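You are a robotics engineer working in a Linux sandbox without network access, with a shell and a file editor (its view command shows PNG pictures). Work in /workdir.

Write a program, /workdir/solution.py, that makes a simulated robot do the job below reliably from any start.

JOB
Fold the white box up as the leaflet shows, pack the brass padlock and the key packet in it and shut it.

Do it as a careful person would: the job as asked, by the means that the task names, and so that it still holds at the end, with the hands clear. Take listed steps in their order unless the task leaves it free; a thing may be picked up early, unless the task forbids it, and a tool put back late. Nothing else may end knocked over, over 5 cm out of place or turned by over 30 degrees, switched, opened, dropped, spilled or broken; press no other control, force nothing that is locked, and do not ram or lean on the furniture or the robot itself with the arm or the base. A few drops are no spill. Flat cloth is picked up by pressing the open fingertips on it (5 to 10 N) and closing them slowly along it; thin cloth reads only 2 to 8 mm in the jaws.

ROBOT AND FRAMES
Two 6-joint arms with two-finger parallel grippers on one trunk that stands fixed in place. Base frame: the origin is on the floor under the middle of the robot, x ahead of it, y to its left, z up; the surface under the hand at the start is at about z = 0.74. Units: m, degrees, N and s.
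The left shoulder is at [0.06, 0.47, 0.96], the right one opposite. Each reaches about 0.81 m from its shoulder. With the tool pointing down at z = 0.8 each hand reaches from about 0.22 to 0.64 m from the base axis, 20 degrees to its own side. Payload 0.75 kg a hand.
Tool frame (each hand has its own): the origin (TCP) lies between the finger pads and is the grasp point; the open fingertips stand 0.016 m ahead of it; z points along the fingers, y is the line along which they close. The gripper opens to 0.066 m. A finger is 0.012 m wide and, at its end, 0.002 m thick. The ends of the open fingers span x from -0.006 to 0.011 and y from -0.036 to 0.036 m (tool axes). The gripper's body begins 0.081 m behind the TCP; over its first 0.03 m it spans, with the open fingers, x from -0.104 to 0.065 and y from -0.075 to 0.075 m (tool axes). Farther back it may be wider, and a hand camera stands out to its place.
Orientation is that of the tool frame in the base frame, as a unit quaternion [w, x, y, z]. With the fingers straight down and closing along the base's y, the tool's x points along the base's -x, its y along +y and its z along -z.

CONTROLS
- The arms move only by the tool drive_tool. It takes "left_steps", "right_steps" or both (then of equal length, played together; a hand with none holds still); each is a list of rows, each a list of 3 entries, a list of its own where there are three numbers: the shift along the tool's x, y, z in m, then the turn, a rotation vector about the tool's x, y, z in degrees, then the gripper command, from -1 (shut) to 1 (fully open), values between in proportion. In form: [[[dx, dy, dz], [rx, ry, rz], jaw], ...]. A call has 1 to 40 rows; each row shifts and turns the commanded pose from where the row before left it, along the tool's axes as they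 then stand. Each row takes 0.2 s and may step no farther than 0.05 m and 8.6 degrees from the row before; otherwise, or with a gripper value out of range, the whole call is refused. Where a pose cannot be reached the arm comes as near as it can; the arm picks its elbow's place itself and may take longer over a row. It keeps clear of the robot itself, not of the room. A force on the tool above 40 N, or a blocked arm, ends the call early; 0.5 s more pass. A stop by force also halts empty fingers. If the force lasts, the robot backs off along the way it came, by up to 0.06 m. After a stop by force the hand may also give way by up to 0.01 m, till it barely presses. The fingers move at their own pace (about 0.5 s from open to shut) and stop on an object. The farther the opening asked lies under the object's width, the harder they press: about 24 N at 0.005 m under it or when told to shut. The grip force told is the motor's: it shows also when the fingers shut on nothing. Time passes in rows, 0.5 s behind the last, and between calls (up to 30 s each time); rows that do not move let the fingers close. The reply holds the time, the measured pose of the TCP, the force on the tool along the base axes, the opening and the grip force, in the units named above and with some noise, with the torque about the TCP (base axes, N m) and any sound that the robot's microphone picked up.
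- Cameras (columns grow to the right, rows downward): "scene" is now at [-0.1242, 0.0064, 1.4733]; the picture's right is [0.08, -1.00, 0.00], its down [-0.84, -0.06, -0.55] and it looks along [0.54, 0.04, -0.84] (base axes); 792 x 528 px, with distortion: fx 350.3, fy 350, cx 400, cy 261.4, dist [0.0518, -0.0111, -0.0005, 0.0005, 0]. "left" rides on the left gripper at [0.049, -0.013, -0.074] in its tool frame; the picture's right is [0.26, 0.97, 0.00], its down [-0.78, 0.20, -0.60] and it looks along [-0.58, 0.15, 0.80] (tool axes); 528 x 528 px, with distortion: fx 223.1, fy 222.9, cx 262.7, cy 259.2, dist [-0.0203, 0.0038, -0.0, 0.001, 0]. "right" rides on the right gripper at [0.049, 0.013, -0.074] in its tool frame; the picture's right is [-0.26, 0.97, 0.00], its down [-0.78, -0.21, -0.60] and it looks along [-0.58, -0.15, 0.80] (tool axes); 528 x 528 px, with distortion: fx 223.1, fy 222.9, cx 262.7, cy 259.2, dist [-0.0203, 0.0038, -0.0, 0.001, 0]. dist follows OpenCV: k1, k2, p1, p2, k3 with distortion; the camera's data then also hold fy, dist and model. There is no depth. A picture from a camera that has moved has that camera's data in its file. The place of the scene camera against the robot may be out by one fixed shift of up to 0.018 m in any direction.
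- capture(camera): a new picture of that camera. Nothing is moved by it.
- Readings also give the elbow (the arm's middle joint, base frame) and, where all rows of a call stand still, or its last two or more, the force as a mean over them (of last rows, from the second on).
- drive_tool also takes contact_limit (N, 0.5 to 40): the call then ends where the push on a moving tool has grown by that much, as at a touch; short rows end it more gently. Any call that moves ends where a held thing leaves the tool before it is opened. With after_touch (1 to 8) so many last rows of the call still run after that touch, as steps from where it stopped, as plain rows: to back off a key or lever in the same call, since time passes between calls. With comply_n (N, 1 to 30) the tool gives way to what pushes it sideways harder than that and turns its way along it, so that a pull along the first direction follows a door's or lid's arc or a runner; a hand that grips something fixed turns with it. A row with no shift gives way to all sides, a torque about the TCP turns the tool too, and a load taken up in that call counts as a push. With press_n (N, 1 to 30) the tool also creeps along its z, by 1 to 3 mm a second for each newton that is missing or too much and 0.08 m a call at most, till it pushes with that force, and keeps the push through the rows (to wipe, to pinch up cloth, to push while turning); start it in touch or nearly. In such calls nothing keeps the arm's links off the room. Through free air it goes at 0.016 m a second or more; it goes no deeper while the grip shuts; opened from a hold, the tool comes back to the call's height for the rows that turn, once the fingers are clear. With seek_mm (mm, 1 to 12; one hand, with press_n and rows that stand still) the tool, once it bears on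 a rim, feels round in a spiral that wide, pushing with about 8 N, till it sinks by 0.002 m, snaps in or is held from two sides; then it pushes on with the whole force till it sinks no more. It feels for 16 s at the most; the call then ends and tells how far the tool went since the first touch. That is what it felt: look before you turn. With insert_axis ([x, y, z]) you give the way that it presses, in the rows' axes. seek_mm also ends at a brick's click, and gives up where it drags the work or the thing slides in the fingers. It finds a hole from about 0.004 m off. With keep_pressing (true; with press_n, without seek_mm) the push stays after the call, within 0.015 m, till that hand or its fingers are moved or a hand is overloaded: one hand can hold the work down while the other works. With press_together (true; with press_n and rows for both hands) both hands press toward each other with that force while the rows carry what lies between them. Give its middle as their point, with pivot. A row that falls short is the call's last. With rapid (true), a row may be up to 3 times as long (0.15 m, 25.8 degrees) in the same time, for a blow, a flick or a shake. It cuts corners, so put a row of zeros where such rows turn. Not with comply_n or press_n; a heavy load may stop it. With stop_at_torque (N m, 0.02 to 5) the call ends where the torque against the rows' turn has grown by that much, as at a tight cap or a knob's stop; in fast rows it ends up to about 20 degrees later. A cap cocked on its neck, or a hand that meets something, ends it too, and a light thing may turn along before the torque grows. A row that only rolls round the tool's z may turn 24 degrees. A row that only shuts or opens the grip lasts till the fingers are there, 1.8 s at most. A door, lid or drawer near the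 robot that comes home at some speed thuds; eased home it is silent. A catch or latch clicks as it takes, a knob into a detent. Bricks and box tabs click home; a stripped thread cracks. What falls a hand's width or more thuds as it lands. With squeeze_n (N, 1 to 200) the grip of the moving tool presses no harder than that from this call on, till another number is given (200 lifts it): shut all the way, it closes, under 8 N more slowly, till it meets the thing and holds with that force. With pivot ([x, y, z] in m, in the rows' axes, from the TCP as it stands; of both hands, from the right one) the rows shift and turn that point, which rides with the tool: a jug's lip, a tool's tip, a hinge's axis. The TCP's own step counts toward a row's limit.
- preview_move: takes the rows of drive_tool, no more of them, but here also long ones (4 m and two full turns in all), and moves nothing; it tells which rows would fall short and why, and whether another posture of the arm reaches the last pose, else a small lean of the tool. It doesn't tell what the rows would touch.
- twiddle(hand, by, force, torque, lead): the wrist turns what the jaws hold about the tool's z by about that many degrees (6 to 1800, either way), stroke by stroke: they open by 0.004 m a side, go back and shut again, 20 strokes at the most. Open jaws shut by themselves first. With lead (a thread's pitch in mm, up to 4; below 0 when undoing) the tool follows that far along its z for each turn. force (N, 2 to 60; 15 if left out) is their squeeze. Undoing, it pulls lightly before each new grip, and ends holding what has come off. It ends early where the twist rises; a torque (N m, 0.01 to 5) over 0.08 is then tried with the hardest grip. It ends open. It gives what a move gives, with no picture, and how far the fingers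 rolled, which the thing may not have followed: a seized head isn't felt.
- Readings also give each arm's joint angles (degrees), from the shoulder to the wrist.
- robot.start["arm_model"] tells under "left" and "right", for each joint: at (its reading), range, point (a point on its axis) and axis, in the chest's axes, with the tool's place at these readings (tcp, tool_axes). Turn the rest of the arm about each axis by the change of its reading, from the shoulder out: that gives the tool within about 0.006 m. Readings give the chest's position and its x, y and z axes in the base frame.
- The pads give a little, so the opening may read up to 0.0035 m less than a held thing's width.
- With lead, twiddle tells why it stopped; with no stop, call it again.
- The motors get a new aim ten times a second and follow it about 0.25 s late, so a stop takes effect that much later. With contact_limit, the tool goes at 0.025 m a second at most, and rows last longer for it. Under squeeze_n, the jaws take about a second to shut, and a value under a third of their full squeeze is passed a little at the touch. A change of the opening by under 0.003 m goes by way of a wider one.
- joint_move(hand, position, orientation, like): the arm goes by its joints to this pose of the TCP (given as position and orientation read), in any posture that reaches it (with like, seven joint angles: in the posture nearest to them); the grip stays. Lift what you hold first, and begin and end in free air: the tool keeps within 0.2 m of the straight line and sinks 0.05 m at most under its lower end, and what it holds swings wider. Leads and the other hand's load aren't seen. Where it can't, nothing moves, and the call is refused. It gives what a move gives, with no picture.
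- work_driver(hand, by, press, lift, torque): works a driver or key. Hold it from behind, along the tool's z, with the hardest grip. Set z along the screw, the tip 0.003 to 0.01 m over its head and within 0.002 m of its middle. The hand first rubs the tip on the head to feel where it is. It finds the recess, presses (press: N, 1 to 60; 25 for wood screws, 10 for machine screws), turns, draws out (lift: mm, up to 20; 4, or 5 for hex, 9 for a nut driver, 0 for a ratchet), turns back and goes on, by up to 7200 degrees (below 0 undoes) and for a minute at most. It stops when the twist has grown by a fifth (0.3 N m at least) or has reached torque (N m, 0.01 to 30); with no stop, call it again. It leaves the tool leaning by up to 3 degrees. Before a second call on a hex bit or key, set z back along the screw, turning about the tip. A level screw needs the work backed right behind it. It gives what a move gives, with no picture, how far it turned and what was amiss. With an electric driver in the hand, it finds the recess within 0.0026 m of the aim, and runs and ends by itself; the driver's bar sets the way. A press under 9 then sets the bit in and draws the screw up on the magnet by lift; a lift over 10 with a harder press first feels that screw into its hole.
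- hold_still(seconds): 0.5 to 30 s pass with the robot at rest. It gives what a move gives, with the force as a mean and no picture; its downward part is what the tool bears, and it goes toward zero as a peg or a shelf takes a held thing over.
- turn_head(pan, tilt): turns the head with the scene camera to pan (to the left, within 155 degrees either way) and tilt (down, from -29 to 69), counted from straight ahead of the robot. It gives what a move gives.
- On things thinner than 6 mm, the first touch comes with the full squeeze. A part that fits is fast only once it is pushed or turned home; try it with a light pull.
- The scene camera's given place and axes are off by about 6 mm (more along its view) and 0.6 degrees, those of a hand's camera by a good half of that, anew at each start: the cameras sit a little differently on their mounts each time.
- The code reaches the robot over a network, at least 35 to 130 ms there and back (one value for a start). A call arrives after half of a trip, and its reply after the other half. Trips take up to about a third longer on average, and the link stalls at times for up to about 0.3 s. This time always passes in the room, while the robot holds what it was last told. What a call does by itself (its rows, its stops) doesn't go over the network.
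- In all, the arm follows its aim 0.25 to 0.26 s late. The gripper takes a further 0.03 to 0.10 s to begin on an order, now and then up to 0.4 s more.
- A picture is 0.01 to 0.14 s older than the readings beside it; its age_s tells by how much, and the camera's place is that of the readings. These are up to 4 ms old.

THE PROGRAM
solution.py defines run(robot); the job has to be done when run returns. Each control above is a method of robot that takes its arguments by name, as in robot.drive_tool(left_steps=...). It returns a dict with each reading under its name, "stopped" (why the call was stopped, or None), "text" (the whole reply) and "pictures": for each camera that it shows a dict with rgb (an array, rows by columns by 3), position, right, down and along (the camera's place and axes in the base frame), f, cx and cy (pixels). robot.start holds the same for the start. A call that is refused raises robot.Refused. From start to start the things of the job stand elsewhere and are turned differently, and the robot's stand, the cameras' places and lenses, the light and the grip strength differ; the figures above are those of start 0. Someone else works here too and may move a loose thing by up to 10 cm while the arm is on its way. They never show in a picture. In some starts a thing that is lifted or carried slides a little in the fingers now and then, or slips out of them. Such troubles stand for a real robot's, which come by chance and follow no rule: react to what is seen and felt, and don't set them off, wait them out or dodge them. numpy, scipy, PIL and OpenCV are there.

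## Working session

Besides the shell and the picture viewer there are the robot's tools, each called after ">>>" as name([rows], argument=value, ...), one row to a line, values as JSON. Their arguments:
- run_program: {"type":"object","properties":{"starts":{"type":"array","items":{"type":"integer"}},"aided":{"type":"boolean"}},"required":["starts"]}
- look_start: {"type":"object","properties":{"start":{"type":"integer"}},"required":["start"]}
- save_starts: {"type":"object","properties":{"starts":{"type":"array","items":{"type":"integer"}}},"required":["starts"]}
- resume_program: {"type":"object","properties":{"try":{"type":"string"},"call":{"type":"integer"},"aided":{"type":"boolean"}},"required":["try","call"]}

Start 0 reads:
t: 0.0
left_position: [0.3576, 0.216, 1.032]
left_orientation: [-0.005, 0.001, 1.0, 0.004]
left_contact_force: [-0.7, -0.2, -0.7]
left_torque: [-0.02, -0.02, -0.01]
left_opening: 0.0661
left_finger_force: 0.0
left_joint angles: [40.5, 6.8, 0.0, 86.8, 0.0, 87.2, 40.3]
left_elbow: [0.1333, 0.4074, 1.2509]
right_position: [0.2765, -0.081, 1.0755]
right_orientation: [-0.003, -0.002, 1.0, -0.006]
right_contact_force: [0.0, 1.2, 0.9]
right_torque: [0.0, -0.02, -0.01]
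right_opening: 0.0662
right_finger_force: 0.1
right_joint angles: [60.9, 18.6, 0.0, 61.8, 0.0, 100.4, 60.7]
right_elbow: [0.1363, -0.3353, 1.224]
chest position: [-0.0, 0.0002, 0.96]
chest axes: [[1.0, 0.0, 0.0], [0.0, 1.0, 0.0], [0.0, 0.0, 1.0]]
head pan, tilt: [4.4, 56.9]
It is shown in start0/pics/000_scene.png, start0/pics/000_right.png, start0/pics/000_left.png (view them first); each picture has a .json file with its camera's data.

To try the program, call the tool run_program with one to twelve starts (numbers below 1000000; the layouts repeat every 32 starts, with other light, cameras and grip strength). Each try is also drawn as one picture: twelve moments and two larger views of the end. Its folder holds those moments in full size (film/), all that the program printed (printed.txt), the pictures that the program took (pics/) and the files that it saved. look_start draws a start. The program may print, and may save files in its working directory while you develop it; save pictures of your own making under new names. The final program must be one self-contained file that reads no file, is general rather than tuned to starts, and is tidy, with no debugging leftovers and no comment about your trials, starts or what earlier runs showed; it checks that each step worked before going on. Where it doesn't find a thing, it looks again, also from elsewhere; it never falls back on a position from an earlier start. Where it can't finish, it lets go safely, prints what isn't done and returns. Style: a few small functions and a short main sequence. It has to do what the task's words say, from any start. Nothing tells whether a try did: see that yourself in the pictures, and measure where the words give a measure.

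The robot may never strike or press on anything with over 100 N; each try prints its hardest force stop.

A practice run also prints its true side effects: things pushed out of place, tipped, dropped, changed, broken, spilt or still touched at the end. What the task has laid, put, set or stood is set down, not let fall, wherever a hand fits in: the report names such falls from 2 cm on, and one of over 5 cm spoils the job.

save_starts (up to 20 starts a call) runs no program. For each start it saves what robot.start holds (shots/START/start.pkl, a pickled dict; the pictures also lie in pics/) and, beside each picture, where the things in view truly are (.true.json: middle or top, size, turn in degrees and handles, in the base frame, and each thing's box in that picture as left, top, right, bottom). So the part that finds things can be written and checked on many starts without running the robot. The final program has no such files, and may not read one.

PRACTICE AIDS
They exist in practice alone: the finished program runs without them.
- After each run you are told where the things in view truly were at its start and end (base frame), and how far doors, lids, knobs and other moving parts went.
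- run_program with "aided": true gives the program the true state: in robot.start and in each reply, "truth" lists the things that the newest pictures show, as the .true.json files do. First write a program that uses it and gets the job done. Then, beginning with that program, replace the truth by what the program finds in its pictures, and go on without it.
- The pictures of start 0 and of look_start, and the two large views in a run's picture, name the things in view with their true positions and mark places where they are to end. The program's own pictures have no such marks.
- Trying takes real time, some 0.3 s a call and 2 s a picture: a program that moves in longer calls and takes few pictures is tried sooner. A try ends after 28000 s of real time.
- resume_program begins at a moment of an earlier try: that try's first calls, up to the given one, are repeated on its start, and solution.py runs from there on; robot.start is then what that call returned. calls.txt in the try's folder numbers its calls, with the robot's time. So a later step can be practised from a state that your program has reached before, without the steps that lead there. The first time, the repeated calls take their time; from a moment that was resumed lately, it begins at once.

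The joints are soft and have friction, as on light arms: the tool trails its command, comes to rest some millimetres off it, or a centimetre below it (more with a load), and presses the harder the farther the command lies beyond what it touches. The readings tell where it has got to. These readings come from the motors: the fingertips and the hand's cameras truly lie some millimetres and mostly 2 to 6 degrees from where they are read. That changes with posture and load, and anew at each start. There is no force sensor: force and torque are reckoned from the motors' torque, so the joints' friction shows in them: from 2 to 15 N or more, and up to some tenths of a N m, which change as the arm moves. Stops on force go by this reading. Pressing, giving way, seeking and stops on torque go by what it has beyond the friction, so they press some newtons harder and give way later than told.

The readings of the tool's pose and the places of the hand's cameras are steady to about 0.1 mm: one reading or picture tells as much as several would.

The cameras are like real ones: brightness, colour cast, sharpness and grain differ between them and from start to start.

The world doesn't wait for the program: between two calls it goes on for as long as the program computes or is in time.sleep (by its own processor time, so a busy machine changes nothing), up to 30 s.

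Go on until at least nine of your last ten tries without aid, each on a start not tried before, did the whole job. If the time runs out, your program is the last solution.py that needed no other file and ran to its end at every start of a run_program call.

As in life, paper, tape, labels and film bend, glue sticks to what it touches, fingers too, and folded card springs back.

```bash
cd /workdir; ls -laR . | head -50; cat start0/pics/*.json; nproc; free -g; python3 -c "import cv2, scipy, numpy; print(cv2.__version__, scipy.__version__, numpy.__version__)"
```

```text
.:
total 16
drwxr-xr-x  4 agent agent 4096 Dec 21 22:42 .
drwxr-xr-x 22 root  root  4096 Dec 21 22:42 ..
drwxr-xr-x  2 agent agent 4096 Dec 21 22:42 pics
drwxr-xr-x  3 agent agent 4096 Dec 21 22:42 start0

./pics:
total 8
drwxr-xr-x 2 agent agent 4096 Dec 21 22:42 .
drwxr-xr-x 4 agent agent 4096 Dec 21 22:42 ..

./start0:
total 12
drwxr-xr-x 3 agent agent 4096 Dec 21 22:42 .
drwxr-xr-x 4 agent agent 4096 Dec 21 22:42 ..
drwxr-xr-x 2 agent agent 4096 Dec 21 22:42 pics

./start0/pics:
total 1176
drwxr-xr-x 2 agent agent   4096 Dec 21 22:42 .
drwxr-xr-x 3 agent agent   4096 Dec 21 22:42 ..
-rw-r--r-- 1 agent agent    273 Jan  1  1970 000_left.json
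-rw-r--r-- 1 agent agent 341466 Jan  1  1970 000_left.png
-rw-r--r-- 1 agent agent    274 Jan  1  1970 000_right.json
-rw-r--r-- 1 agent agent 332036 Jan  1  1970 000_right.png
-rw-r--r-- 1 agent agent    277 Jan  1  1970 000_scene.json
-rw-r--r-- 1 agent agent 503049 Jan  1  1970 000_scene.png
{"position": [0.3092, 0.2016, 1.1069], "right": [-0.2523, 0.9676, 0.0108], "down": [0.7834, 0.1976, 0.5893], "along": [0.5681, 0.1572, -0.8079], "f": 223.1, "cx": 262.7, "cy": 259.2, "fy": 222.9, "dist": [-0.0203, 0.0038, -0.0, 0.001, 0], "model": "radial", "age_s": 0.044}{"position": [0.2294, -0.0669, 1.1487], "right": [0.254, 0.9671, -0.0151], "down": [0.7797, -0.1955, 0.5949], "along": [0.5724, -0.163, -0.8036], "f": 223.1, "cx": 262.7, "cy": 259.2, "fy": 222.9, "dist": [-0.0203, 0.0038, -0.0, 0.001, 0], "model": "radial", "age_s": 0.028}{"position": [-0.1242, 0.0064, 1.4733], "right": [0.0761, -0.9971, 0.0], "down": [-0.8355, -0.0637, -0.5458], "along": [0.5442, 0.0415, -0.8379], "f": 350.3, "cx": 400.0, "cy": 261.4, "fy": 350.0, "dist": [0.0518, -0.0111, -0.0005, 0.0005, 0], "model": "radial", "age_s": 0.02}2
               total        used        free      shared  buff/cache   available
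Mem:               3           0           3           0           0           3
Swap:              0           0           0
4.12.0 1.16.1 2.3.5
```

View /workdir/start0/pics/000_scene.png

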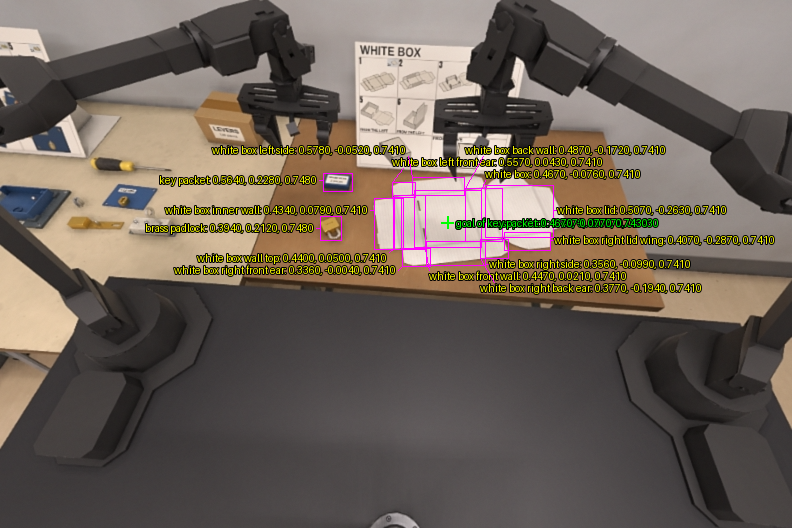

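View /workdir/start0/pics/000_right.png

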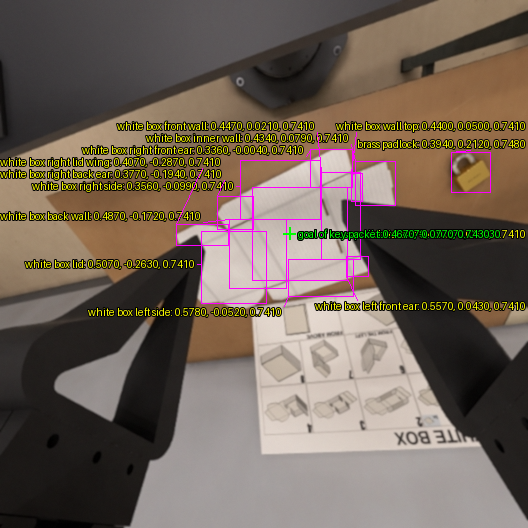

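View /workdir/start0/pics/000_left.png

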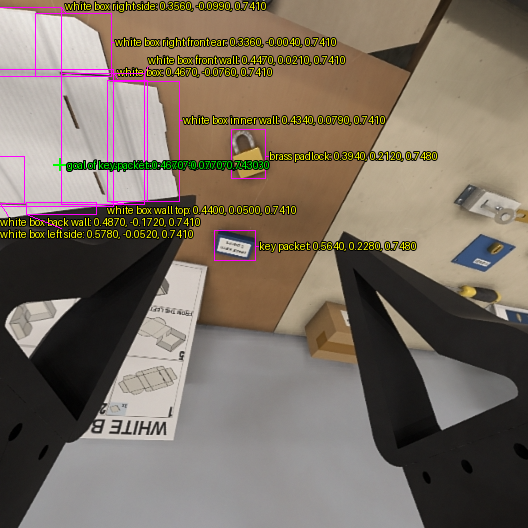

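>>> save_starts(starts=[0,1,2,3,4,5,6,7,8,9,10,11,12,13,14,15])

```text
shots/0: start.pkl, pics/000_scene.true.json, pics/000_right.true.json, pics/000_left.true.json
shots/1: start.pkl, pics/000_scene.true.json, pics/000_right.true.json, pics/000_left.true.json
shots/2: start.pkl, pics/000_scene.true.json, pics/000_right.true.json, pics/000_left.true.json
shots/3: start.pkl, pics/000_scene.true.json, pics/000_right.true.json, pics/000_left.true.json
shots/4: start.pkl, pics/000_scene.true.json, pics/000_right.true.json, pics/000_left.true.json
shots/5: start.pkl, pics/000_scene.true.json, pics/000_right.true.json, pics/000_left.true.json
shots/6: start.pkl, pics/000_scene.true.json, pics/000_right.true.json, pics/000_left.true.json
shots/7: start.pkl, pics/000_scene.true.json, pics/000_right.true.json, pics/000_left.true.json
shots/8: start.pkl, pics/000_scene.true.json, pics/000_right.true.json, pics/000_left.true.json
shots/9: start.pkl, pics/000_scene.true.json, pics/000_right.true.json, pics/000_left.true.json
shots/10: start.pkl, pics/000_scene.true.json, pics/000_right.true.json, pics/000_left.true.json
shots/11: start.pkl, pics/000_scene.true.json, pics/000_right.true.json, pics/000_left.true.json
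shots/12: start.pkl, pics/000_scene.true.json, pics/000_right.true.json, pics/000_left.true.json
shots/13: start.pkl, pics/000_scene.true.json, pics/000_right.true.json, pics/000_left.true.json
shots/14: start.pkl, pics/000_scene.true.json, pics/000_right.true.json, pics/000_left.true.json
shots/15: start.pkl, pics/000_scene.true.json, pics/000_right.true.json, pics/000_left.true.json
```

```bash
cd /workdir; ls shots/0 shots/0/pics; cat shots/0/pics/000_scene.true.json; python3 -c "
import pickle
d=pickle.load(open('shots/0/start.pkl','rb'))
for k,v in d.items():
    if k!='pictures': print(k, v)
for k,v in d['pictures'].items():
    print(k, {a:(b if a!='rgb' else b.shape) for a,b in v.items()})
"
```

```text
shots/0:
pics
start.pkl

shots/0/pics:
000_left.json
000_left.png
000_left.true.json
000_right.json
000_right.png
000_right.true.json
000_scene.json
000_scene.png
000_scene.true.json
{"time_s": 0.0, "things": [{"name": "white box", "centre": [0.467, -0.076, 0.741], "size": [0.173, 0.143, 0.003], "yaw": -168.0, "tilt": 0, "foot_top_z": [0.74, 0.743], "box": [414, 190, 481, 247]}, {"name": "brass padlock", "centre": [0.394, 0.212, 0.748], "size": [0.04, 0.064, 0.017], "yaw": 123.0, "tilt": 0, "foot_top_z": [0.74, 0.757], "box": [320, 216, 341, 240]}, {"name": "white box inside", "top": [0.467, -0.077, 0.743], "size": [0.146, 0.106], "yaw": -168.0}, {"name": "key packet", "centre": [0.564, 0.228, 0.748], "size": [0.07, 0.044, 0.017], "yaw": -92.0, "tilt": 0, "foot_top_z": [0.74, 0.757], "box": [323, 173, 352, 191]}, {"name": "white box inner wall", "centre": [0.434, 0.079, 0.741], "handles": [[0.43, 0.096, 0.741]], "moves": "turns", "axis": [0.98, 0.21, 0.0], "pivot": [0.44, 0.053, 0.741], "now": -0.0, "shut_open": [90.0, 0.0], "box": [374, 198, 401, 249]}, {"name":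 "white box wall top", "centre": [0.44, 0.05, 0.741], "moves": "turns", "axis": [0.98, 0.21, 0.0], "pivot": [0.441, 0.046, 0.741], "now": -0.0, "shut_open": [90.0, 0.0], "box": [393, 198, 403, 249]}, {"name": "white box right side", "centre": [0.356, -0.099, 0.741], "moves": "turns", "axis": [-0.21, 0.98, 0.0], "pivot": [0.382, -0.093, 0.741], "now": -0.0, "shut_open": [90.0, 0.0], "box": [426, 241, 485, 265]}, {"name": "white box right front ear", "centre": [0.336, -0.004, 0.741], "handles": [[0.336, 0.019, 0.741]], "moves": "turns", "axis": [0.98, 0.21, 0.0], "pivot": [0.341, -0.032, 0.741], "now": -0.0, "shut_open": [90.0, 0.0], "box": [402, 248, 430, 266]}, {"name": "white box front wall", "centre": [0.447, 0.021, 0.741], "moves": "turns", "axis": [0.98, 0.21, 0.0], "pivot": [0.452, -0.006, 0.741], "now": -0.0, "shut_open": [90.0, 0.0], "box": [394, 195, 425, 249]}, {"name": "white box right back ear", "centre": [0.377, -0.194, 0.741], "handles": [[0.385, -0.216, 0.741]], "moves": "turns", "axis": [-0.98, -0.21, 0.0], "pivot": [0.37, -0.166, 0.741], "now": 0.0, "shut_open": [90.0, 0.0], "box": [480, 239, 508, 258]}, {"name": "white box left front ear", "centre": [0.557, 0.043, 0.741], "handles": [[0.542, 0.063, 0.741]], "moves": "turns", "axis": [0.98, 0.21, 0.0], "pivot": [0.564, 0.015, 0.741], "now": -0.0, "shut_open": [90.0, 0.0], "box": [392, 182, 415, 197]}, {"name": "white box back wall", "centre": [0.487, -0.172, 0.741], "moves": "turns", "axis": [-0.98, -0.21, 0.0], "pivot": [0.482, -0.146, 0.741], "now": -0.0, "shut_open": [90.0, 0.0], "box": [465, 188, 502, 241]}, {"name": "white box right lid wing", "centre": [0.407, -0.287, 0.741], "handles": [[0.393, -0.303, 0.741]], "moves": "turns", "axis": [-0.21, 0.98, 0.0], "pivot": [0.426, -0.28, 0.741], "now": 0.0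, "shut_open": [90.0, 0.0], "box": [504, 232, 550, 250]}, {"name": "white box lid", "centre": [0.507, -0.263, 0.741], "moves": "turns", "axis": [-0.98, -0.21, 0.0], "pivot": [0.493, -0.197, 0.741], "now": 0.0, "shut_open": [90.0, 0.0], "box": [485, 185, 553, 237]}, {"name": "white box left side", "centre": [0.578, -0.052, 0.741], "moves": "turns", "axis": [0.21, -0.98, 0.0], "pivot": [0.552, -0.058, 0.741], "now": -0.0, "shut_open": [90.0, 0.0], "box": [412, 177, 464, 195]}]}stopped None
text t: 0.0
left_position: [0.3576, 0.216, 1.032]
left_orientation: [-0.005, 0.001, 1.0, 0.004]
left_contact_force: [-0.7, -0.2, -0.7]
left_torque: [-0.02, -0.02, -0.01]
left_opening: 0.0661
left_finger_force: 0.0
left_joint angles: [40.5, 6.8, 0.0, 86.8, 0.0, 87.2, 40.3]
left_elbow: [0.1333, 0.4074, 1.2509]
right_position: [0.2765, -0.081, 1.0755]
right_orientation: [-0.003, -0.002, 1.0, -0.006]
right_contact_force: [0.0, 1.2, 0.9]
right_torque: [0.0, -0.02, -0.01]
right_opening: 0.0662
right_finger_force: 0.1
right_joint angles: [60.9, 18.6, 0.0, 61.8, 0.0, 100.4, 60.7]
right_elbow: [0.1363, -0.3353, 1.224]
chest position: [-0.0, 0.0002, 0.96]
chest axes: [[1.0, 0.0, 0.0], [0.0, 1.0, 0.0], [0.0, 0.0, 1.0]]
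head pan, tilt: [4.4, 56.9]
t 0.0
left_position [0.3576, 0.216, 1.032]
left_orientation [-0.005, 0.001, 1.0, 0.004]
left_contact_force [-0.7, -0.2, -0.7]
left_torque [-0.02, -0.02, -0.01]
left_opening 0.0661
left_finger_force 0.0
left_joint angles [40.5, 6.8, 0.0, 86.8, 0.0, 87.2, 40.3]
left_elbow [0.1333, 0.4074, 1.2509]
right_position [0.2765, -0.081, 1.0755]
right_orientation [-0.003, -0.002, 1.0, -0.006]
right_contact_force [0.0, 1.2, 0.9]
right_torque [0.0, -0.02, -0.01]
right_opening 0.0662
right_finger_force 0.1
right_joint angles [60.9, 18.6, 0.0, 61.8, 0.0, 100.4, 60.7]
right_elbow [0.1363, -0.3353, 1.224]
chest position [-0.0, 0.0002, 0.96]
chest axes [[1.0, 0.0, 0.0], [0.0, 1.0, 0.0], [0.0, 0.0, 1.0]]
head pan, tilt [4.4, 56.9]
arm_model {'left': {'at': [40.5, 6.83, 0.0, 86.83, 0.01, 87.2, 40.31], 'range': [[-175.0, 175.0], [-104.0, 70.0], [0.0, 0.0], [2.0, 178.0], [-175.0, 175.0], [-105.0, 126.0], [-175.0, 175.0]], 'point': [[0.06, 0.47, -0.048], [0.06, 0.47, 0.0], [0.06, 0.47, 0.0], [0.1321, 0.4084, 0.2908], [0.2838, 0.2788, 0.278], [0.3597, 0.214, 0.2717], [0.3585, 0.215, 0.1669]], 'axis': [[0.0, 0.0, -1.0], [0.6494, 0.7604, 0.0], [0.0, 0.0, 0.0], [0.6494, 0.7604, 0.0], [-0.7589, 0.6481, 0.0638], [0.6494, 0.7604, -0.0001], [0.0114, -0.0096, 0.9999]], 'slides': [False, False, False, False, False, False, False], 'tcp': [0.3575, 0.2159, 0.0719], 'tool_axes': [[-0.9999, 0.0025, 0.0107], [0.0026, 1.0, 0.0096], [-0.0106, 0.0096, -0.9999]]}, 'right': {'at': [60.91, 18.64, 0.0, 61.75, -0.05, 100.41, 60.65], 'range': [[-175.0, 175.0], [-104.0, 70.0], [0.0, 0.0], [2.0, 178.0], [-175.0, 175.0], [-105.0, 126.0], [-175.0, 175.0]], 'point': [[0.06, -0.47, -0.0481], [0.06, -0.47, 0.0], [0.06, -0.47, 0.0], [0.1341, -0.3369, 0.2652], [0.2299, -0.1646, 0.2986], [0.2779, -0.0784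, 0.3153], [0.2772, -0.0797, 0.2105]], 'axis': [[0.0, 0.0, 1.0], [-0.8739, 0.4862, 0.0], [0.0, 0.0, 0.0], [-0.8739, 0.4862, 0.0], [0.4794, 0.8616, 0.1668], [-0.8738, 0.4863, -0.0009], [-0.0061, -0.0128, -0.9999]], 'slides': [False, False, False, False, False, False, False], 'tcp': [0.2767, -0.081, 0.1155], 'tool_axes': [[-1.0, -0.0035, 0.0054], [-0.0036, 0.9999, -0.0128], [-0.0053, -0.0128, -0.9999]]}}
scene {'position': array([-0.1242,  0.0064,  1.4733]), 'right': array([ 0.0761, -0.9971,  0.    ]), 'down': array([-0.8355, -0.0637, -0.5458]), 'along': array([ 0.5442,  0.0415, -0.8379]), 'f': 350.3, 'cx': 400.0, 'cy': 261.4, 'fy': 350.0, 'dist': array([ 0.0518, -0.0111, -0.0005,  0.0005,  0.    ]), 'model': 'radial', 'age_s': 0.02, 'rgb': (528, 792, 3)}
right {'position': array([ 0.2294, -0.0669,  1.1487]), 'right': array([ 0.254 ,  0.9671, -0.0151]), 'down': array([ 0.7797, -0.1955,  0.5949]), 'along': array([ 0.5724, -0.163 , -0.8036]), 'f': 223.1, 'cx': 262.7, 'cy': 259.2, 'fy': 222.9, 'dist': array([-0.0203,  0.0038, -0.    ,  0.001 ,  0.    ]), 'model': 'radial', 'age_s': 0.028, 'rgb': (528, 528, 3)}
left {'position': array([0.3092, 0.2016, 1.1069]), 'right': array([-0.2523,  0.9676,  0.0108]), 'down': array([0.7834, 0.1976, 0.5893]), 'along': array([ 0.5681,  0.1572, -0.8079]), 'f': 223.1, 'cx': 262.7, 'cy': 259.2, 'fy': 222.9, 'dist': array([-0.0203,  0.0038, -0.    ,  0.001 ,  0.    ]), 'model': 'radial', 'age_s': 0.044, 'rgb': (528, 528, 3)}
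```

View /workdir/shots/0/pics/000_scene.png

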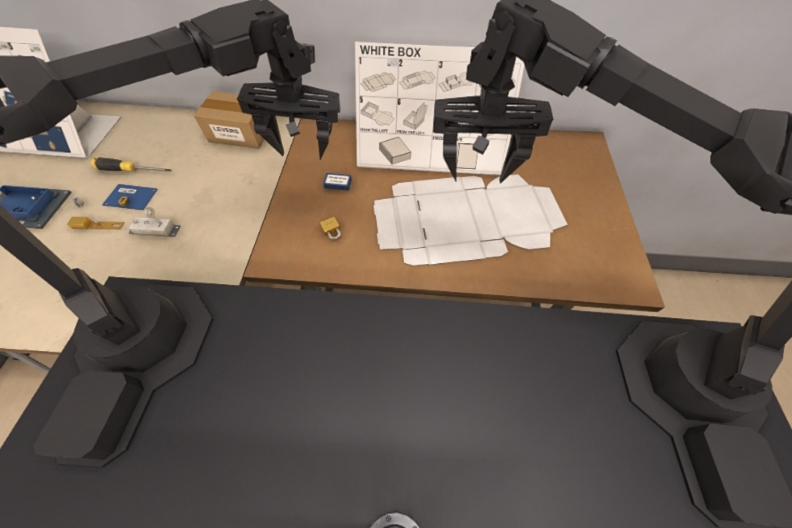

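```bash
cd /workdir; mkdir -p tmp; python3 -c "
import cv2, numpy as np, json
ims=[]
for s in range(16):
    im=cv2.imread(f'shots/{s}/pics/000_scene.png')
    im=im[20:340,150:680].copy()
    cv2.putText(im,str(s),(5,20),0,0.7,(0,255,255),2)
    ims.append(im)
for k in range(2):
    rows=[np.hstack(ims[k*9+i*3:k*9+i*3+3]) for i in range(3) if k*9+i*3+3<=16]
    cv2.imwrite(f'tmp/ov{k}.png',np.vstack(rows))
for s in range(16):
    T={}
    for c in ['scene','left','right']:
        for t in json.load(open(f'shots/{s}/pics/000_{c}.true.json'))['things']:
            T[t['name']]=t
    print(s,[(n,T[n].get('centre',T[n].get('top')),T[n]['size'],T[n]['yaw']) for n in ['white box','white box inside','brass padlock','key packet'] if n in T], len(T))
    if s<4: print(sorted(T))
"
```

```text
0 [('white box', [0.467, -0.076, 0.741], [0.173, 0.143, 0.003], -168.0), ('white box inside', [0.467, -0.077, 0.743], [0.146, 0.106], -168.0), ('brass padlock', [0.394, 0.212, 0.748], [0.04, 0.064, 0.017], 123.0), ('key packet', [0.564, 0.228, 0.748], [0.07, 0.044, 0.017], -92.0)] 15
['brass padlock', 'key packet', 'white box', 'white box back wall', 'white box front wall', 'white box inner wall', 'white box inside', 'white box left front ear', 'white box left side', 'white box lid', 'white box right back ear', 'white box right front ear', 'white box right lid wing', 'white box right side', 'white box wall top']
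1 [('white box', [0.422, -0.065, 0.741], [0.173, 0.143, 0.003], 173.0), ('white box inside', [0.422, -0.066, 0.743], [0.146, 0.106], 173.0), ('brass padlock', [0.492, 0.198, 0.748], [0.04, 0.064, 0.017], 16.0), ('key packet', [0.41, 0.216, 0.748], [0.07, 0.044, 0.017], 3.0)] 16
['brass padlock', 'key packet', 'white box', 'white box back wall', 'white box front wall', 'white box inner wall', 'white box inside', 'white box left back ear', 'white box left front ear', 'white box left side', 'white box lid', 'white box right back ear', 'white box right front ear', 'white box right lid wing', 'white box right side', 'white box wall top']
2 [('white box', [0.469, -0.122, 0.741], [0.173, 0.143, 0.003], 175.0), ('white box inside', [0.469, -0.124, 0.743], [0.146, 0.106], 175.0), ('brass padlock', [0.291, 0.162, 0.748], [0.04, 0.064, 0.017], 54.0), ('key packet', [0.442, 0.141, 0.748], [0.07, 0.044, 0.017], -158.0)] 16
['brass padlock', 'key packet', 'lever key', 'white box', 'white box back wall', 'white box front wall', 'white box inner wall', 'white box inside', 'white box left front ear', 'white box left side', 'white box lid', 'white box right back ear', 'white box right front ear', 'white box right lid wing', 'white box right side', 'white box wall top']
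3 [('white box', [0.465, -0.177, 0.741], [0.173, 0.143, 0.003], -12.0), ('white box inside', [0.465, -0.176, 0.743], [0.146, 0.106], -12.0), ('brass padlock', [0.383, 0.188, 0.748], [0.04, 0.064, 0.017], -121.0), ('key packet', [0.607, 0.177, 0.748], [0.07, 0.044, 0.017], -143.0)] 16
['brass padlock', 'key packet', 'lever key', 'white box', 'white box back wall', 'white box front wall', 'white box inner wall', 'white box inside', 'white box left back ear', 'white box left front ear', 'white box left lid wing', 'white box left side', 'white box lid', 'white box lid flap', 'white box right side', 'white box wall top']
4 [('white box', [0.337, -0.123, 0.741], [0.173, 0.143, 0.003], -155.0), ('white box inside', [0.338, -0.125, 0.743], [0.146, 0.106], -155.0), ('brass padlock', [0.278, 0.11, 0.748], [0.04, 0.064, 0.017], -80.0), ('key packet', [0.445, 0.174, 0.748], [0.07, 0.044, 0.017], 123.0)] 16
5 [('white box', [0.43, -0.057, 0.741], [0.173, 0.143, 0.003], -170.0), ('white box inside', [0.43, -0.059, 0.743], [0.146, 0.106], -170.0), ('brass padlock', [0.313, 0.152, 0.748], [0.04, 0.064, 0.017], -141.0), ('key packet', [0.601, 0.171, 0.748], [0.07, 0.044, 0.017], -150.0)] 16
6 [('white box', [0.529, -0.231, 0.741], [0.173, 0.143, 0.003], 167.0), ('white box inside', [0.529, -0.233, 0.743], [0.146, 0.106], 167.0), ('brass padlock', [0.58, 0.158, 0.748], [0.04, 0.064, 0.017], 39.0), ('key packet', [0.455, 0.067, 0.748], [0.07, 0.044, 0.017], 135.0)] 16
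7 [('white box', [0.469, -0.047, 0.741], [0.173, 0.143, 0.003], 177.0), ('white box inside', [0.469, -0.049, 0.743], [0.146, 0.106], 177.0), ('brass padlock', [0.374, 0.214, 0.748], [0.04, 0.064, 0.017], 19.0), ('key packet', [0.435, 0.319, 0.748], [0.07, 0.044, 0.017], -106.0)] 16
8 [('white box', [0.342, 0.022, 0.741], [0.173, 0.143, 0.003], -151.0), ('white box inside', [0.343, 0.021, 0.743], [0.146, 0.106], -151.0), ('brass padlock', [0.309, 0.299, 0.748], [0.04, 0.064, 0.017], 152.0), ('key packet', [0.438, 0.278, 0.748], [0.07, 0.044, 0.017], -91.0)] 16
9 [('white box', [0.353, -0.215, 0.741], [0.173, 0.143, 0.003], 170.0), ('white box inside', [0.353, -0.216, 0.743], [0.146, 0.106], 170.0), ('brass padlock', [0.381, 0.167, 0.748], [0.04, 0.064, 0.017], -126.0), ('key packet', [0.548, 0.09, 0.748], [0.07, 0.044, 0.017], 110.0)] 16
10 [('white box', [0.364, -0.126, 0.741], [0.173, 0.143, 0.003], -17.0), ('white box inside', [0.364, -0.125, 0.743], [0.146, 0.106], -17.0), ('brass padlock', [0.559, 0.128, 0.748], [0.04, 0.064, 0.017], -108.0), ('key packet', [0.355, 0.209, 0.748], [0.07, 0.044, 0.017], 56.0)] 16
11 [('white box', [0.397, -0.213, 0.741], [0.173, 0.143, 0.003], 168.0), ('white box inside', [0.396, -0.214, 0.743], [0.146, 0.106], 168.0), ('brass padlock', [0.373, 0.113, 0.748], [0.04, 0.064, 0.017], 64.0), ('key packet', [0.581, 0.035, 0.748], [0.07, 0.044, 0.017], 41.0)] 15
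12 [('white box', [0.375, -0.117, 0.741], [0.173, 0.143, 0.003], -167.0), ('white box inside', [0.376, -0.118, 0.743], [0.146, 0.106], -167.0), ('brass padlock', [0.319, 0.121, 0.748], [0.04, 0.064, 0.017], 57.0), ('key packet', [0.486, 0.171, 0.748], [0.07, 0.044, 0.017], 111.0)] 16
13 [('white box', [0.446, -0.094, 0.741], [0.173, 0.143, 0.003], -162.0), ('white box inside', [0.447, -0.095, 0.743], [0.146, 0.106], -162.0), ('brass padlock', [0.49, 0.254, 0.748], [0.04, 0.064, 0.017], 92.0), ('key packet', [0.52, 0.178, 0.748], [0.07, 0.044, 0.017], -105.0)] 16
14 [('white box', [0.384, -0.144, 0.741], [0.173, 0.143, 0.003], -174.0), ('white box inside', [0.384, -0.146, 0.743], [0.146, 0.106], -174.0), ('brass padlock', [0.534, 0.099, 0.748], [0.04, 0.064, 0.017], -127.0), ('key packet', [0.63, 0.191, 0.748], [0.07, 0.044, 0.017], 154.0)] 16
15 [('white box', [0.327, -0.049, 0.741], [0.173, 0.143, 0.003], -172.0), ('white box inside', [0.328, -0.051, 0.743], [0.146, 0.106], -172.0), ('brass padlock', [0.3, 0.333, 0.748], [0.04, 0.064, 0.017], 161.0), ('key packet', [0.367, 0.225, 0.748], [0.07, 0.044, 0.017], 26.0)] 16
```

View /workdir/tmp/ov0.png

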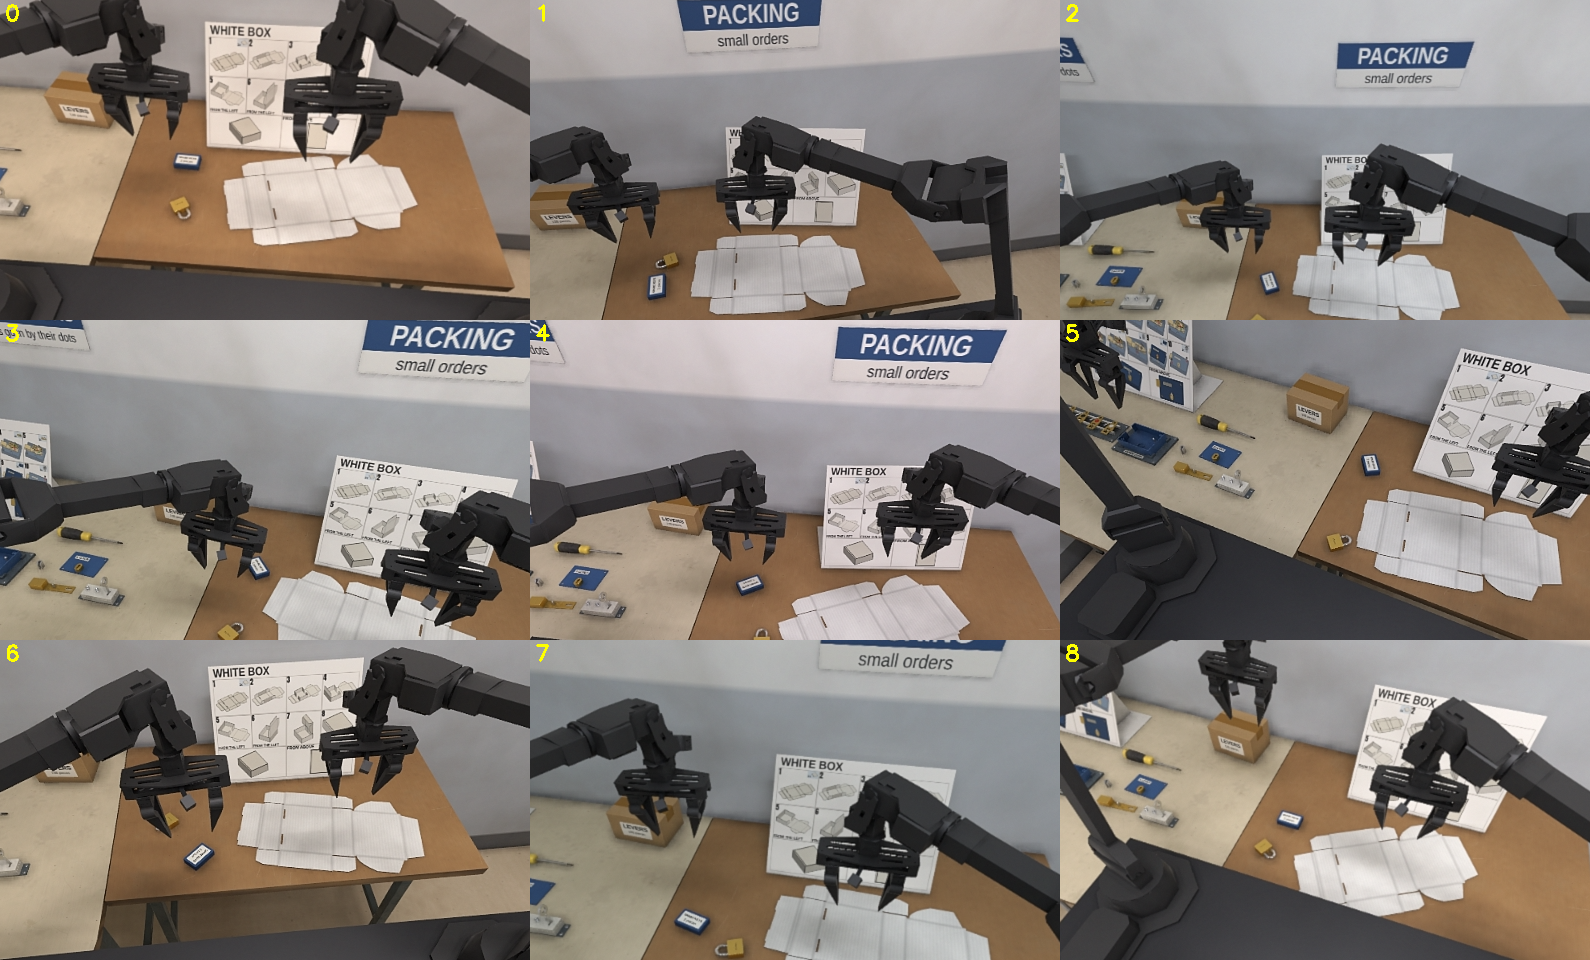

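>>> save_starts(starts=[16,17,18,19,20,21,22,23,24,25,26,27,28,29,30,31])

```text
shots/16: start.pkl, pics/000_scene.true.json, pics/000_right.true.json, pics/000_left.true.json
shots/17: start.pkl, pics/000_scene.true.json, pics/000_right.true.json, pics/000_left.true.json
shots/18: start.pkl, pics/000_scene.true.json, pics/000_right.true.json, pics/000_left.true.json
shots/19: start.pkl, pics/000_scene.true.json, pics/000_right.true.json, pics/000_left.true.json
shots/20: start.pkl, pics/000_scene.true.json, pics/000_right.true.json, pics/000_left.true.json
shots/21: start.pkl, pics/000_scene.true.json, pics/000_right.true.json, pics/000_left.true.json
shots/22: start.pkl, pics/000_scene.true.json, pics/000_right.true.json, pics/000_left.true.json
shots/23: start.pkl, pics/000_scene.true.json, pics/000_right.true.json, pics/000_left.true.json
shots/24: start.pkl, pics/000_scene.true.json, pics/000_right.true.json, pics/000_left.true.json
shots/25: start.pkl, pics/000_scene.true.json, pics/000_right.true.json, pics/000_left.true.json
shots/26: start.pkl, pics/000_scene.true.json, pics/000_right.true.json, pics/000_left.true.json
shots/27: start.pkl, pics/000_scene.true.json, pics/000_right.true.json, pics/000_left.true.json
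shots/28: start.pkl, pics/000_scene.true.json, pics/000_right.true.json, pics/000_left.true.json
shots/29: start.pkl, pics/000_scene.true.json, pics/000_right.true.json, pics/000_left.true.json
shots/30: start.pkl, pics/000_scene.true.json, pics/000_right.true.json, pics/000_left.true.json
shots/31: start.pkl, pics/000_scene.true.json, pics/000_right.true.json, pics/000_left.true.json
```

>>> look_start(start=3)

```text
t: 0.0
left_position: [0.3686, 0.1948, 0.984]
left_orientation: [-0.006, 0.001, 1.0, 0.005]
left_contact_force: [0.8, 0.3, 0.2]
left_torque: [0.05, -0.03, -0.03]
left_opening: 0.0659
left_finger_force: 0.0
left_joint angles: [41.7, 12.3, 0.0, 88.6, 0.0, 80.1, 41.5]
left_elbow: [0.1498, 0.39, 1.2419]
right_position: [0.3185, -0.1522, 1.0148]
right_orientation: [-0.004, -0.002, 1.0, -0.005]
right_contact_force: [-0.7, -0.6, -0.3]
right_torque: [-0.02, -0.01, 0.03]
right_opening: 0.0663
right_finger_force: 0.0
right_joint angles: [50.9, 10.6, 0.0, 85.0, 0.0, 85.2, 50.7]
right_elbow: [0.1325, -0.3811, 1.2435]
chest position: [0.0, 0.0001, 0.9602]
chest axes: [[1.0, 0.0, 0.0], [0.0, 1.0, 0.0], [0.0, 0.0, 1.0]]
head pan, tilt: [14.1, 44.4]
pictures: runs/003_start3/pics/000_scene.png, runs/003_start3/pics/000_right.png, runs/003_start3/pics/000_left.png
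```

```bash
cd /workdir; python3 -c "
import json,pickle
for s in range(32):
    T={}
    for c in ['scene','left','right']:
        for t in json.load(open(f'shots/{s}/pics/000_{c}.true.json'))['things']:
            T[t['name']]=t
    d=pickle.load(open(f'shots/{s}/start.pkl','rb'))
    print(s,[(T[n].get('centre',T[n].get('top'))[:3],T[n]['yaw']) for n in ['white box','brass padlock','key packet'] if n in T], d['left_position'],d['right_position'],d['head pan, tilt'],d['chest position'], [n for n in T if 'white' not in n and n not in ('brass padlock','key packet')])
T={}
for c in ['scene','left','right']:
    for t in json.load(open(f'shots/3/pics/000_{c}.true.json'))['things']:
        T[t['name']]=t
for t in T.values(): print(t)
"
```

```text
0 [([0.467, -0.076, 0.741], -168.0), ([0.394, 0.212, 0.748], 123.0), ([0.564, 0.228, 0.748], -92.0)] [0.3576, 0.216, 1.032] [0.2765, -0.081, 1.0755] [4.4, 56.9] [-0.0, 0.0002, 0.96] []
1 [([0.422, -0.065, 0.741], 173.0), ([0.492, 0.198, 0.748], 16.0), ([0.41, 0.216, 0.748], 3.0)] [0.3716, 0.1893, 1.0005] [0.3466, -0.0644, 1.0106] [-10.2, 48.1] [-0.0, 0.0003, 0.9598] []
2 [([0.469, -0.122, 0.741], 175.0), ([0.291, 0.162, 0.748], 54.0), ([0.442, 0.141, 0.748], -158.0)] [0.3776, 0.1764, 0.975] [0.2743, -0.0904, 1.0643] [1.9, 44.2] [0.0, -0.0001, 0.96] ['lever key']
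3 [([0.465, -0.177, 0.741], -12.0), ([0.383, 0.188, 0.748], -121.0), ([0.607, 0.177, 0.748], -143.0)] [0.3686, 0.1948, 0.984] [0.3185, -0.1522, 1.0148] [14.1, 44.4] [0.0, 0.0001, 0.9602] ['lever key']
4 [([0.337, -0.123, 0.741], -155.0), ([0.278, 0.11, 0.748], -80.0), ([0.445, 0.174, 0.748], 123.0)] [0.3251, 0.1379, 1.0081] [0.3744, -0.1832, 1.0178] [7.3, 48.0] [0.0001, 0.0, 0.96] []
5 [([0.43, -0.057, 0.741], -170.0), ([0.313, 0.152, 0.748], -141.0), ([0.601, 0.171, 0.748], -150.0)] [0.3066, 0.7348, 0.9951] [0.386, -0.1563, 0.971] [24.5, 61.2] [0.0, 0.0, 0.9599] ['deadbolt', 'keyhole curtain', 'lock case']
6 [([0.529, -0.231, 0.741], 167.0), ([0.58, 0.158, 0.748], 39.0), ([0.455, 0.067, 0.748], 135.0)] [0.2843, 0.0483, 1.0466] [0.3673, -0.2535, 1.0215] [-5.4, 55.3] [-0.0002, -0.0001, 0.9599] []
7 [([0.469, -0.047, 0.741], 177.0), ([0.374, 0.214, 0.748], 19.0), ([0.435, 0.319, 0.748], -106.0)] [0.4226, 0.3021, 1.0406] [0.3507, -0.0337, 0.9931] [10.1, 45.4] [-0.0, -0.0001, 0.96] []
8 [([0.342, 0.022, 0.741], -151.0), ([0.309, 0.299, 0.748], 152.0), ([0.438, 0.278, 0.748], -91.0)] [0.4529, 0.3762, 1.0439] [0.2879, -0.016, 1.0087] [19.2, 60.9] [-0.0001, -0.0, 0.9599] []
9 [([0.353, -0.215, 0.741], 170.0), ([0.381, 0.167, 0.748], -126.0), ([0.548, 0.09, 0.748], 110.0)] [0.3894, 0.1488, 0.9716] [0.3143, -0.1605, 1.0561] [10.1, 59.6] [0.0, -0.0, 0.96] ['lever key']
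10 [([0.364, -0.126, 0.741], -17.0), ([0.559, 0.128, 0.748], -108.0), ([0.355, 0.209, 0.748], 56.0)] [0.3121, 0.1655, 1.0666] [0.3256, -0.1366, 1.0579] [-3.0, 56.3] [0.0, -0.0001, 0.9599] []
11 [([0.397, -0.213, 0.741], 168.0), ([0.373, 0.113, 0.748], 64.0), ([0.581, 0.035, 0.748], 41.0)] [0.375, 0.6514, 1.0602] [0.4158, -0.3662, 1.0535] [-5.3, 55.4] [0.0, 0.0001, 0.9598] ['deadbolt', 'cover screw', 'keyhole curtain', 'lever key', 'lock cover']
12 [([0.375, -0.117, 0.741], -167.0), ([0.319, 0.121, 0.748], 57.0), ([0.486, 0.171, 0.748], 111.0)] [0.3874, 0.1543, 0.9704] [0.3167, -0.1561, 1.0297] [-9.9, 50.8] [-0.0001, -0.0, 0.96] []
13 [([0.446, -0.094, 0.741], -162.0), ([0.49, 0.254, 0.748], 92.0), ([0.52, 0.178, 0.748], -105.0)] [0.384, 0.1635, 0.9721] [0.3402, -0.092, 1.0195] [5.3, 57.5] [0.0001, 0.0001, 0.96] []
14 [([0.384, -0.144, 0.741], -174.0), ([0.534, 0.099, 0.748], -127.0), ([0.63, 0.191, 0.748], 154.0)] [0.3854, 0.1582, 0.9733] [0.3709, -0.1901, 0.9833] [-12.8, 51.9] [0.0001, -0.0, 0.9599] []
15 [([0.327, -0.049, 0.741], -172.0), ([0.3, 0.333, 0.748], 161.0), ([0.367, 0.225, 0.748], 26.0)] [0.3784, 0.2961, 1.0559] [0.3472, -0.0632, 1.0192] [6.6, 65.5] [-0.0, -0.0001, 0.9599] []
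16 [([0.379, -0.054, 0.741], 176.0), ([0.349, 0.253, 0.748], 178.0), ([0.455, 0.24, 0.748], -109.0)] [0.4493, 0.3072, 0.973] [0.3334, -0.1141, 1.003] [2.0, 53.3] [-0.0, -0.0001, 0.9602] []
17 [([0.418, -0.183, 0.741], 177.0), ([0.689, 0.159, 0.748], -19.0), ([0.468, 0.24, 0.748], 75.0)] [0.3235, 0.7207, 1.0625] [0.3947, -0.2084, 1.0155] [-9.0, 49.4] [0.0, 0.0, 0.9601] ['cover screw', 'lever key', 'deadbolt']
18 [([0.413, -0.08, 0.741], 154.0), ([0.347, 0.101, 0.748], -130.0), ([0.605, 0.136, 0.748], -129.0)] [0.4122, 0.2406, 1.0022] [0.3231, -0.1414, 1.0425] [4.3, 45.7] [0.0001, -0.0002, 0.9597] []
19 [([0.34, -0.151, 0.741], -173.0), ([0.532, 0.08, 0.748], 4.0), ([0.4, 0.183, 0.748], 118.0)] [0.3227, 0.1432, 1.0277] [0.3605, -0.2106, 1.052] [14.3, 61.3] [0.0, -0.0, 0.96] []
20 [([0.399, 0.023, 0.741], 164.0), ([0.59, 0.288, 0.748], -133.0), ([0.344, 0.291, 0.748], -25.0)] [0.348, 0.3999, 1.0761] [0.2888, -0.0005, 1.0416] [7.5, 53.2] [0.0, -0.0, 0.96] []
21 [([0.421, -0.107, 0.741], 168.0), ([0.319, 0.169, 0.748], -52.0), ([0.49, 0.233, 0.748], 107.0)] [0.3177, 0.1551, 1.0505] [0.3344, -0.1095, 1.0119] [2.6, 61.9] [-0.0, 0.0001, 0.96] []
22 [([0.371, -0.063, 0.741], 179.0), ([0.292, 0.151, 0.748], 163.0), ([0.486, 0.163, 0.748], 175.0)] [0.315, 0.1607, 1.0308] [0.3338, -0.1125, 1.0013] [19.5, 45.0] [-0.0001, 0.0002, 0.9601] []
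23 [([0.424, -0.049, 0.741], -173.0), ([0.382, 0.335, 0.748], -17.0), ([0.422, 0.204, 0.748], -35.0)] [0.3063, 0.1771, 1.0727] [0.3474, -0.0572, 1.0113] [25.3, 57.5] [-0.0001, 0.0001, 0.9602] []
24 [([0.402, -0.167, 0.741], -166.0), ([0.406, 0.044, 0.748], -169.0), ([0.564, 0.034, 0.748], 105.0)] [0.3363, 0.1065, 1.0127] [0.3875, -0.2586, 1.0282] [-1.3, 48.2] [0.0001, -0.0001, 0.9599] []
25 [([0.483, -0.154, 0.741], 171.0), ([0.364, 0.105, 0.748], -178.0), ([0.477, 0.213, 0.748], 158.0)] [0.3377, 0.1023, 1.0038] [0.3634, -0.2037, 0.981] [8.8, 43.8] [-0.0, -0.0001, 0.9601] []
26 [([0.427, -0.089, 0.741], 155.0), ([0.387, 0.133, 0.748], 107.0), ([0.56, 0.283, 0.748], -144.0)] [0.4356, 0.2949, 1.002] [0.3374, -0.0992, 1.0251] [8.7, 61.2] [0.0, 0.0001, 0.96] ['lever key']
27 [([0.407, -0.038, 0.741], -168.0), ([0.44, 0.208, 0.748], -31.0), ([0.602, 0.157, 0.748], -13.0)] [0.37, 0.1926, 0.9831] [0.2711, -0.0984, 1.0581] [18.9, 55.5] [-0.0, -0.0002, 0.96] ['lever key']
28 [([0.458, -0.101, 0.741], 145.0), ([0.375, 0.15, 0.748], 142.0), ([0.563, 0.188, 0.748], -142.0)] [0.3091, 0.1705, 1.0642] [0.3202, -0.1482, 1.0587] [15.0, 63.0] [-0.0002, -0.0, 0.96] []
29 [([0.309, -0.032, 0.741], 171.0), ([0.276, 0.332, 0.748], -2.0), ([0.492, 0.326, 0.748], -65.0)] [0.4073, 0.412, 1.0595] [0.2866, -0.0298, 0.9443] [18.0, 51.7] [0.0001, 0.0, 0.9602] []
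30 [([0.362, -0.201, 0.741], 152.0), ([0.32, 0.165, 0.748], 98.0), ([0.404, 0.125, 0.748], 76.0)] [0.3286, 0.1289, 1.0182] [0.3695, -0.1939, 1.0223] [0.1, 63.3] [0.0001, 0.0001, 0.9601] []
31 [([0.387, 0.004, 0.741], 163.0), ([0.308, 0.218, 0.748], -47.0), ([0.538, 0.212, 0.748], -152.0)] [0.4525, 0.3347, 1.0011] [0.35, -0.0421, 1.0177] [5.8, 42.8] [0.0, -0.0001, 0.9598] ['lever key']
{'name': 'white box', 'centre': [0.465, -0.177, 0.741], 'size': [0.173, 0.143, 0.003], 'yaw': -12.0, 'tilt': 0, 'foot_top_z': [0.74, 0.743], 'box': [214, 182, 305, 274]}
{'name': 'brass padlock', 'centre': [0.383, 0.188, 0.748], 'size': [0.04, 0.064, 0.017], 'yaw': -121.0, 'tilt': 0, 'foot_top_z': [0.74, 0.757], 'box': [484, 84, 535, 142]}
{'name': 'white box inside', 'top': [0.465, -0.176, 0.743], 'size': [0.146, 0.106], 'yaw': -12.0}
{'name': 'key packet', 'centre': [0.607, 0.177, 0.748], 'size': [0.07, 0.044, 0.017], 'yaw': -143.0, 'tilt': 0, 'foot_top_z': [0.74, 0.757]}
{'name': 'white box left side', 'centre': [0.354, -0.154, 0.741], 'moves': 'turns', 'axis': [0.21, 0.98, 0.0], 'pivot': [0.38, -0.159, 0.741], 'now': -0.0, 'shut_open': [90.0, 0.0], 'box': [208, 146, 305, 191]}
{'name': 'white box left back ear', 'centre': [0.375, -0.058, 0.741], 'handles': [[0.39, -0.038, 0.741]], 'moves': 'turns', 'axis': [0.98, -0.21, 0.0], 'pivot': [0.368, -0.087, 0.741], 'now': 0.0, 'shut_open': [90.0, 0.0], 'box': [303, 145, 345, 181]}
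{'name': 'white box left front ear', 'centre': [0.334, -0.249, 0.741], 'handles': [[0.34, -0.274, 0.741]], 'moves': 'turns', 'axis': [-0.98, 0.21, 0.0], 'pivot': [0.34, -0.22, 0.741], 'now': -0.0, 'shut_open': [90.0, 0.0], 'box': [169, 156, 216, 192]}
{'name': 'white box left lid wing', 'centre': [0.405, 0.034, 0.741], 'handles': [[0.391, 0.05, 0.741]], 'moves': 'turns', 'axis': [0.21, 0.98, 0.0], 'pivot': [0.424, 0.027, 0.741], 'now': 0.0, 'shut_open': [90.0, 0.0], 'box': [343, 146, 420, 183]}
{'name': 'white box lid flap', 'centre': [0.523, 0.096, 0.741], 'handles': [[0.526, 0.111, 0.741]], 'moves': 'turns', 'axis': [0.98, -0.21, 0.0], 'pivot': [0.518, 0.075, 0.741], 'now': 0.0, 'shut_open': [90.0, 0.0], 'box': [417, 180, 448, 196]}
{'name': 'white box back wall', 'centre': [0.485, -0.081, 0.741], 'moves': 'turns', 'axis': [0.98, -0.21, 0.0], 'pivot': [0.48, -0.107, 0.741], 'now': -0.0, 'shut_open': [90.0, 0.0], 'box': [302, 180, 340, 269]}
{'name': 'white box front wall', 'centre': [0.445, -0.273, 0.741], 'moves': 'turns', 'axis': [-0.98, 0.21, 0.0], 'pivot': [0.45, -0.247, 0.741], 'now': -0.0, 'shut_open': [90.0, 0.0], 'box': [179, 190, 231, 277]}
{'name': 'white box lid', 'centre': [0.505, 0.01, 0.741], 'moves': 'turns', 'axis': [0.98, -0.21, 0.0], 'pivot': [0.491, -0.055, 0.741], 'now': 0.0, 'shut_open': [90.0, 0.0], 'box': [329, 175, 424, 265]}
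{'name': 'white box wall top', 'centre': [0.439, -0.303, 0.741], 'moves': 'turns', 'axis': [-0.98, 0.21, 0.0], 'pivot': [0.439, -0.299, 0.741], 'now': -0.0, 'shut_open': [90.0, 0.0], 'box': [177, 195, 204, 276]}
{'name': 'white box inner wall', 'centre': [0.432, -0.331, 0.741], 'handles': [[0.429, -0.349, 0.741]], 'moves': 'turns', 'axis': [-0.98, 0.21, 0.0], 'pivot': [0.438, -0.306, 0.741], 'now': -0.0, 'shut_open': [90.0, 0.0], 'box': [146, 195, 201, 276]}
{'name': 'white box right side', 'centre': [0.576, -0.201, 0.741], 'moves': 'turns', 'axis': [-0.21, -0.98, 0.0], 'pivot': [0.55, -0.195, 0.741], 'now': -0.0, 'shut_open': [90.0, 0.0], 'box': [232, 269, 300, 293]}
{'name': 'lever key', 'centre': [0.416, 0.527, 0.781], 'size': [0.006, 0.026, 0.076], 'yaw': -90.0, 'tilt': 2, 'foot_top_z': [0.743, 0.819]}
```

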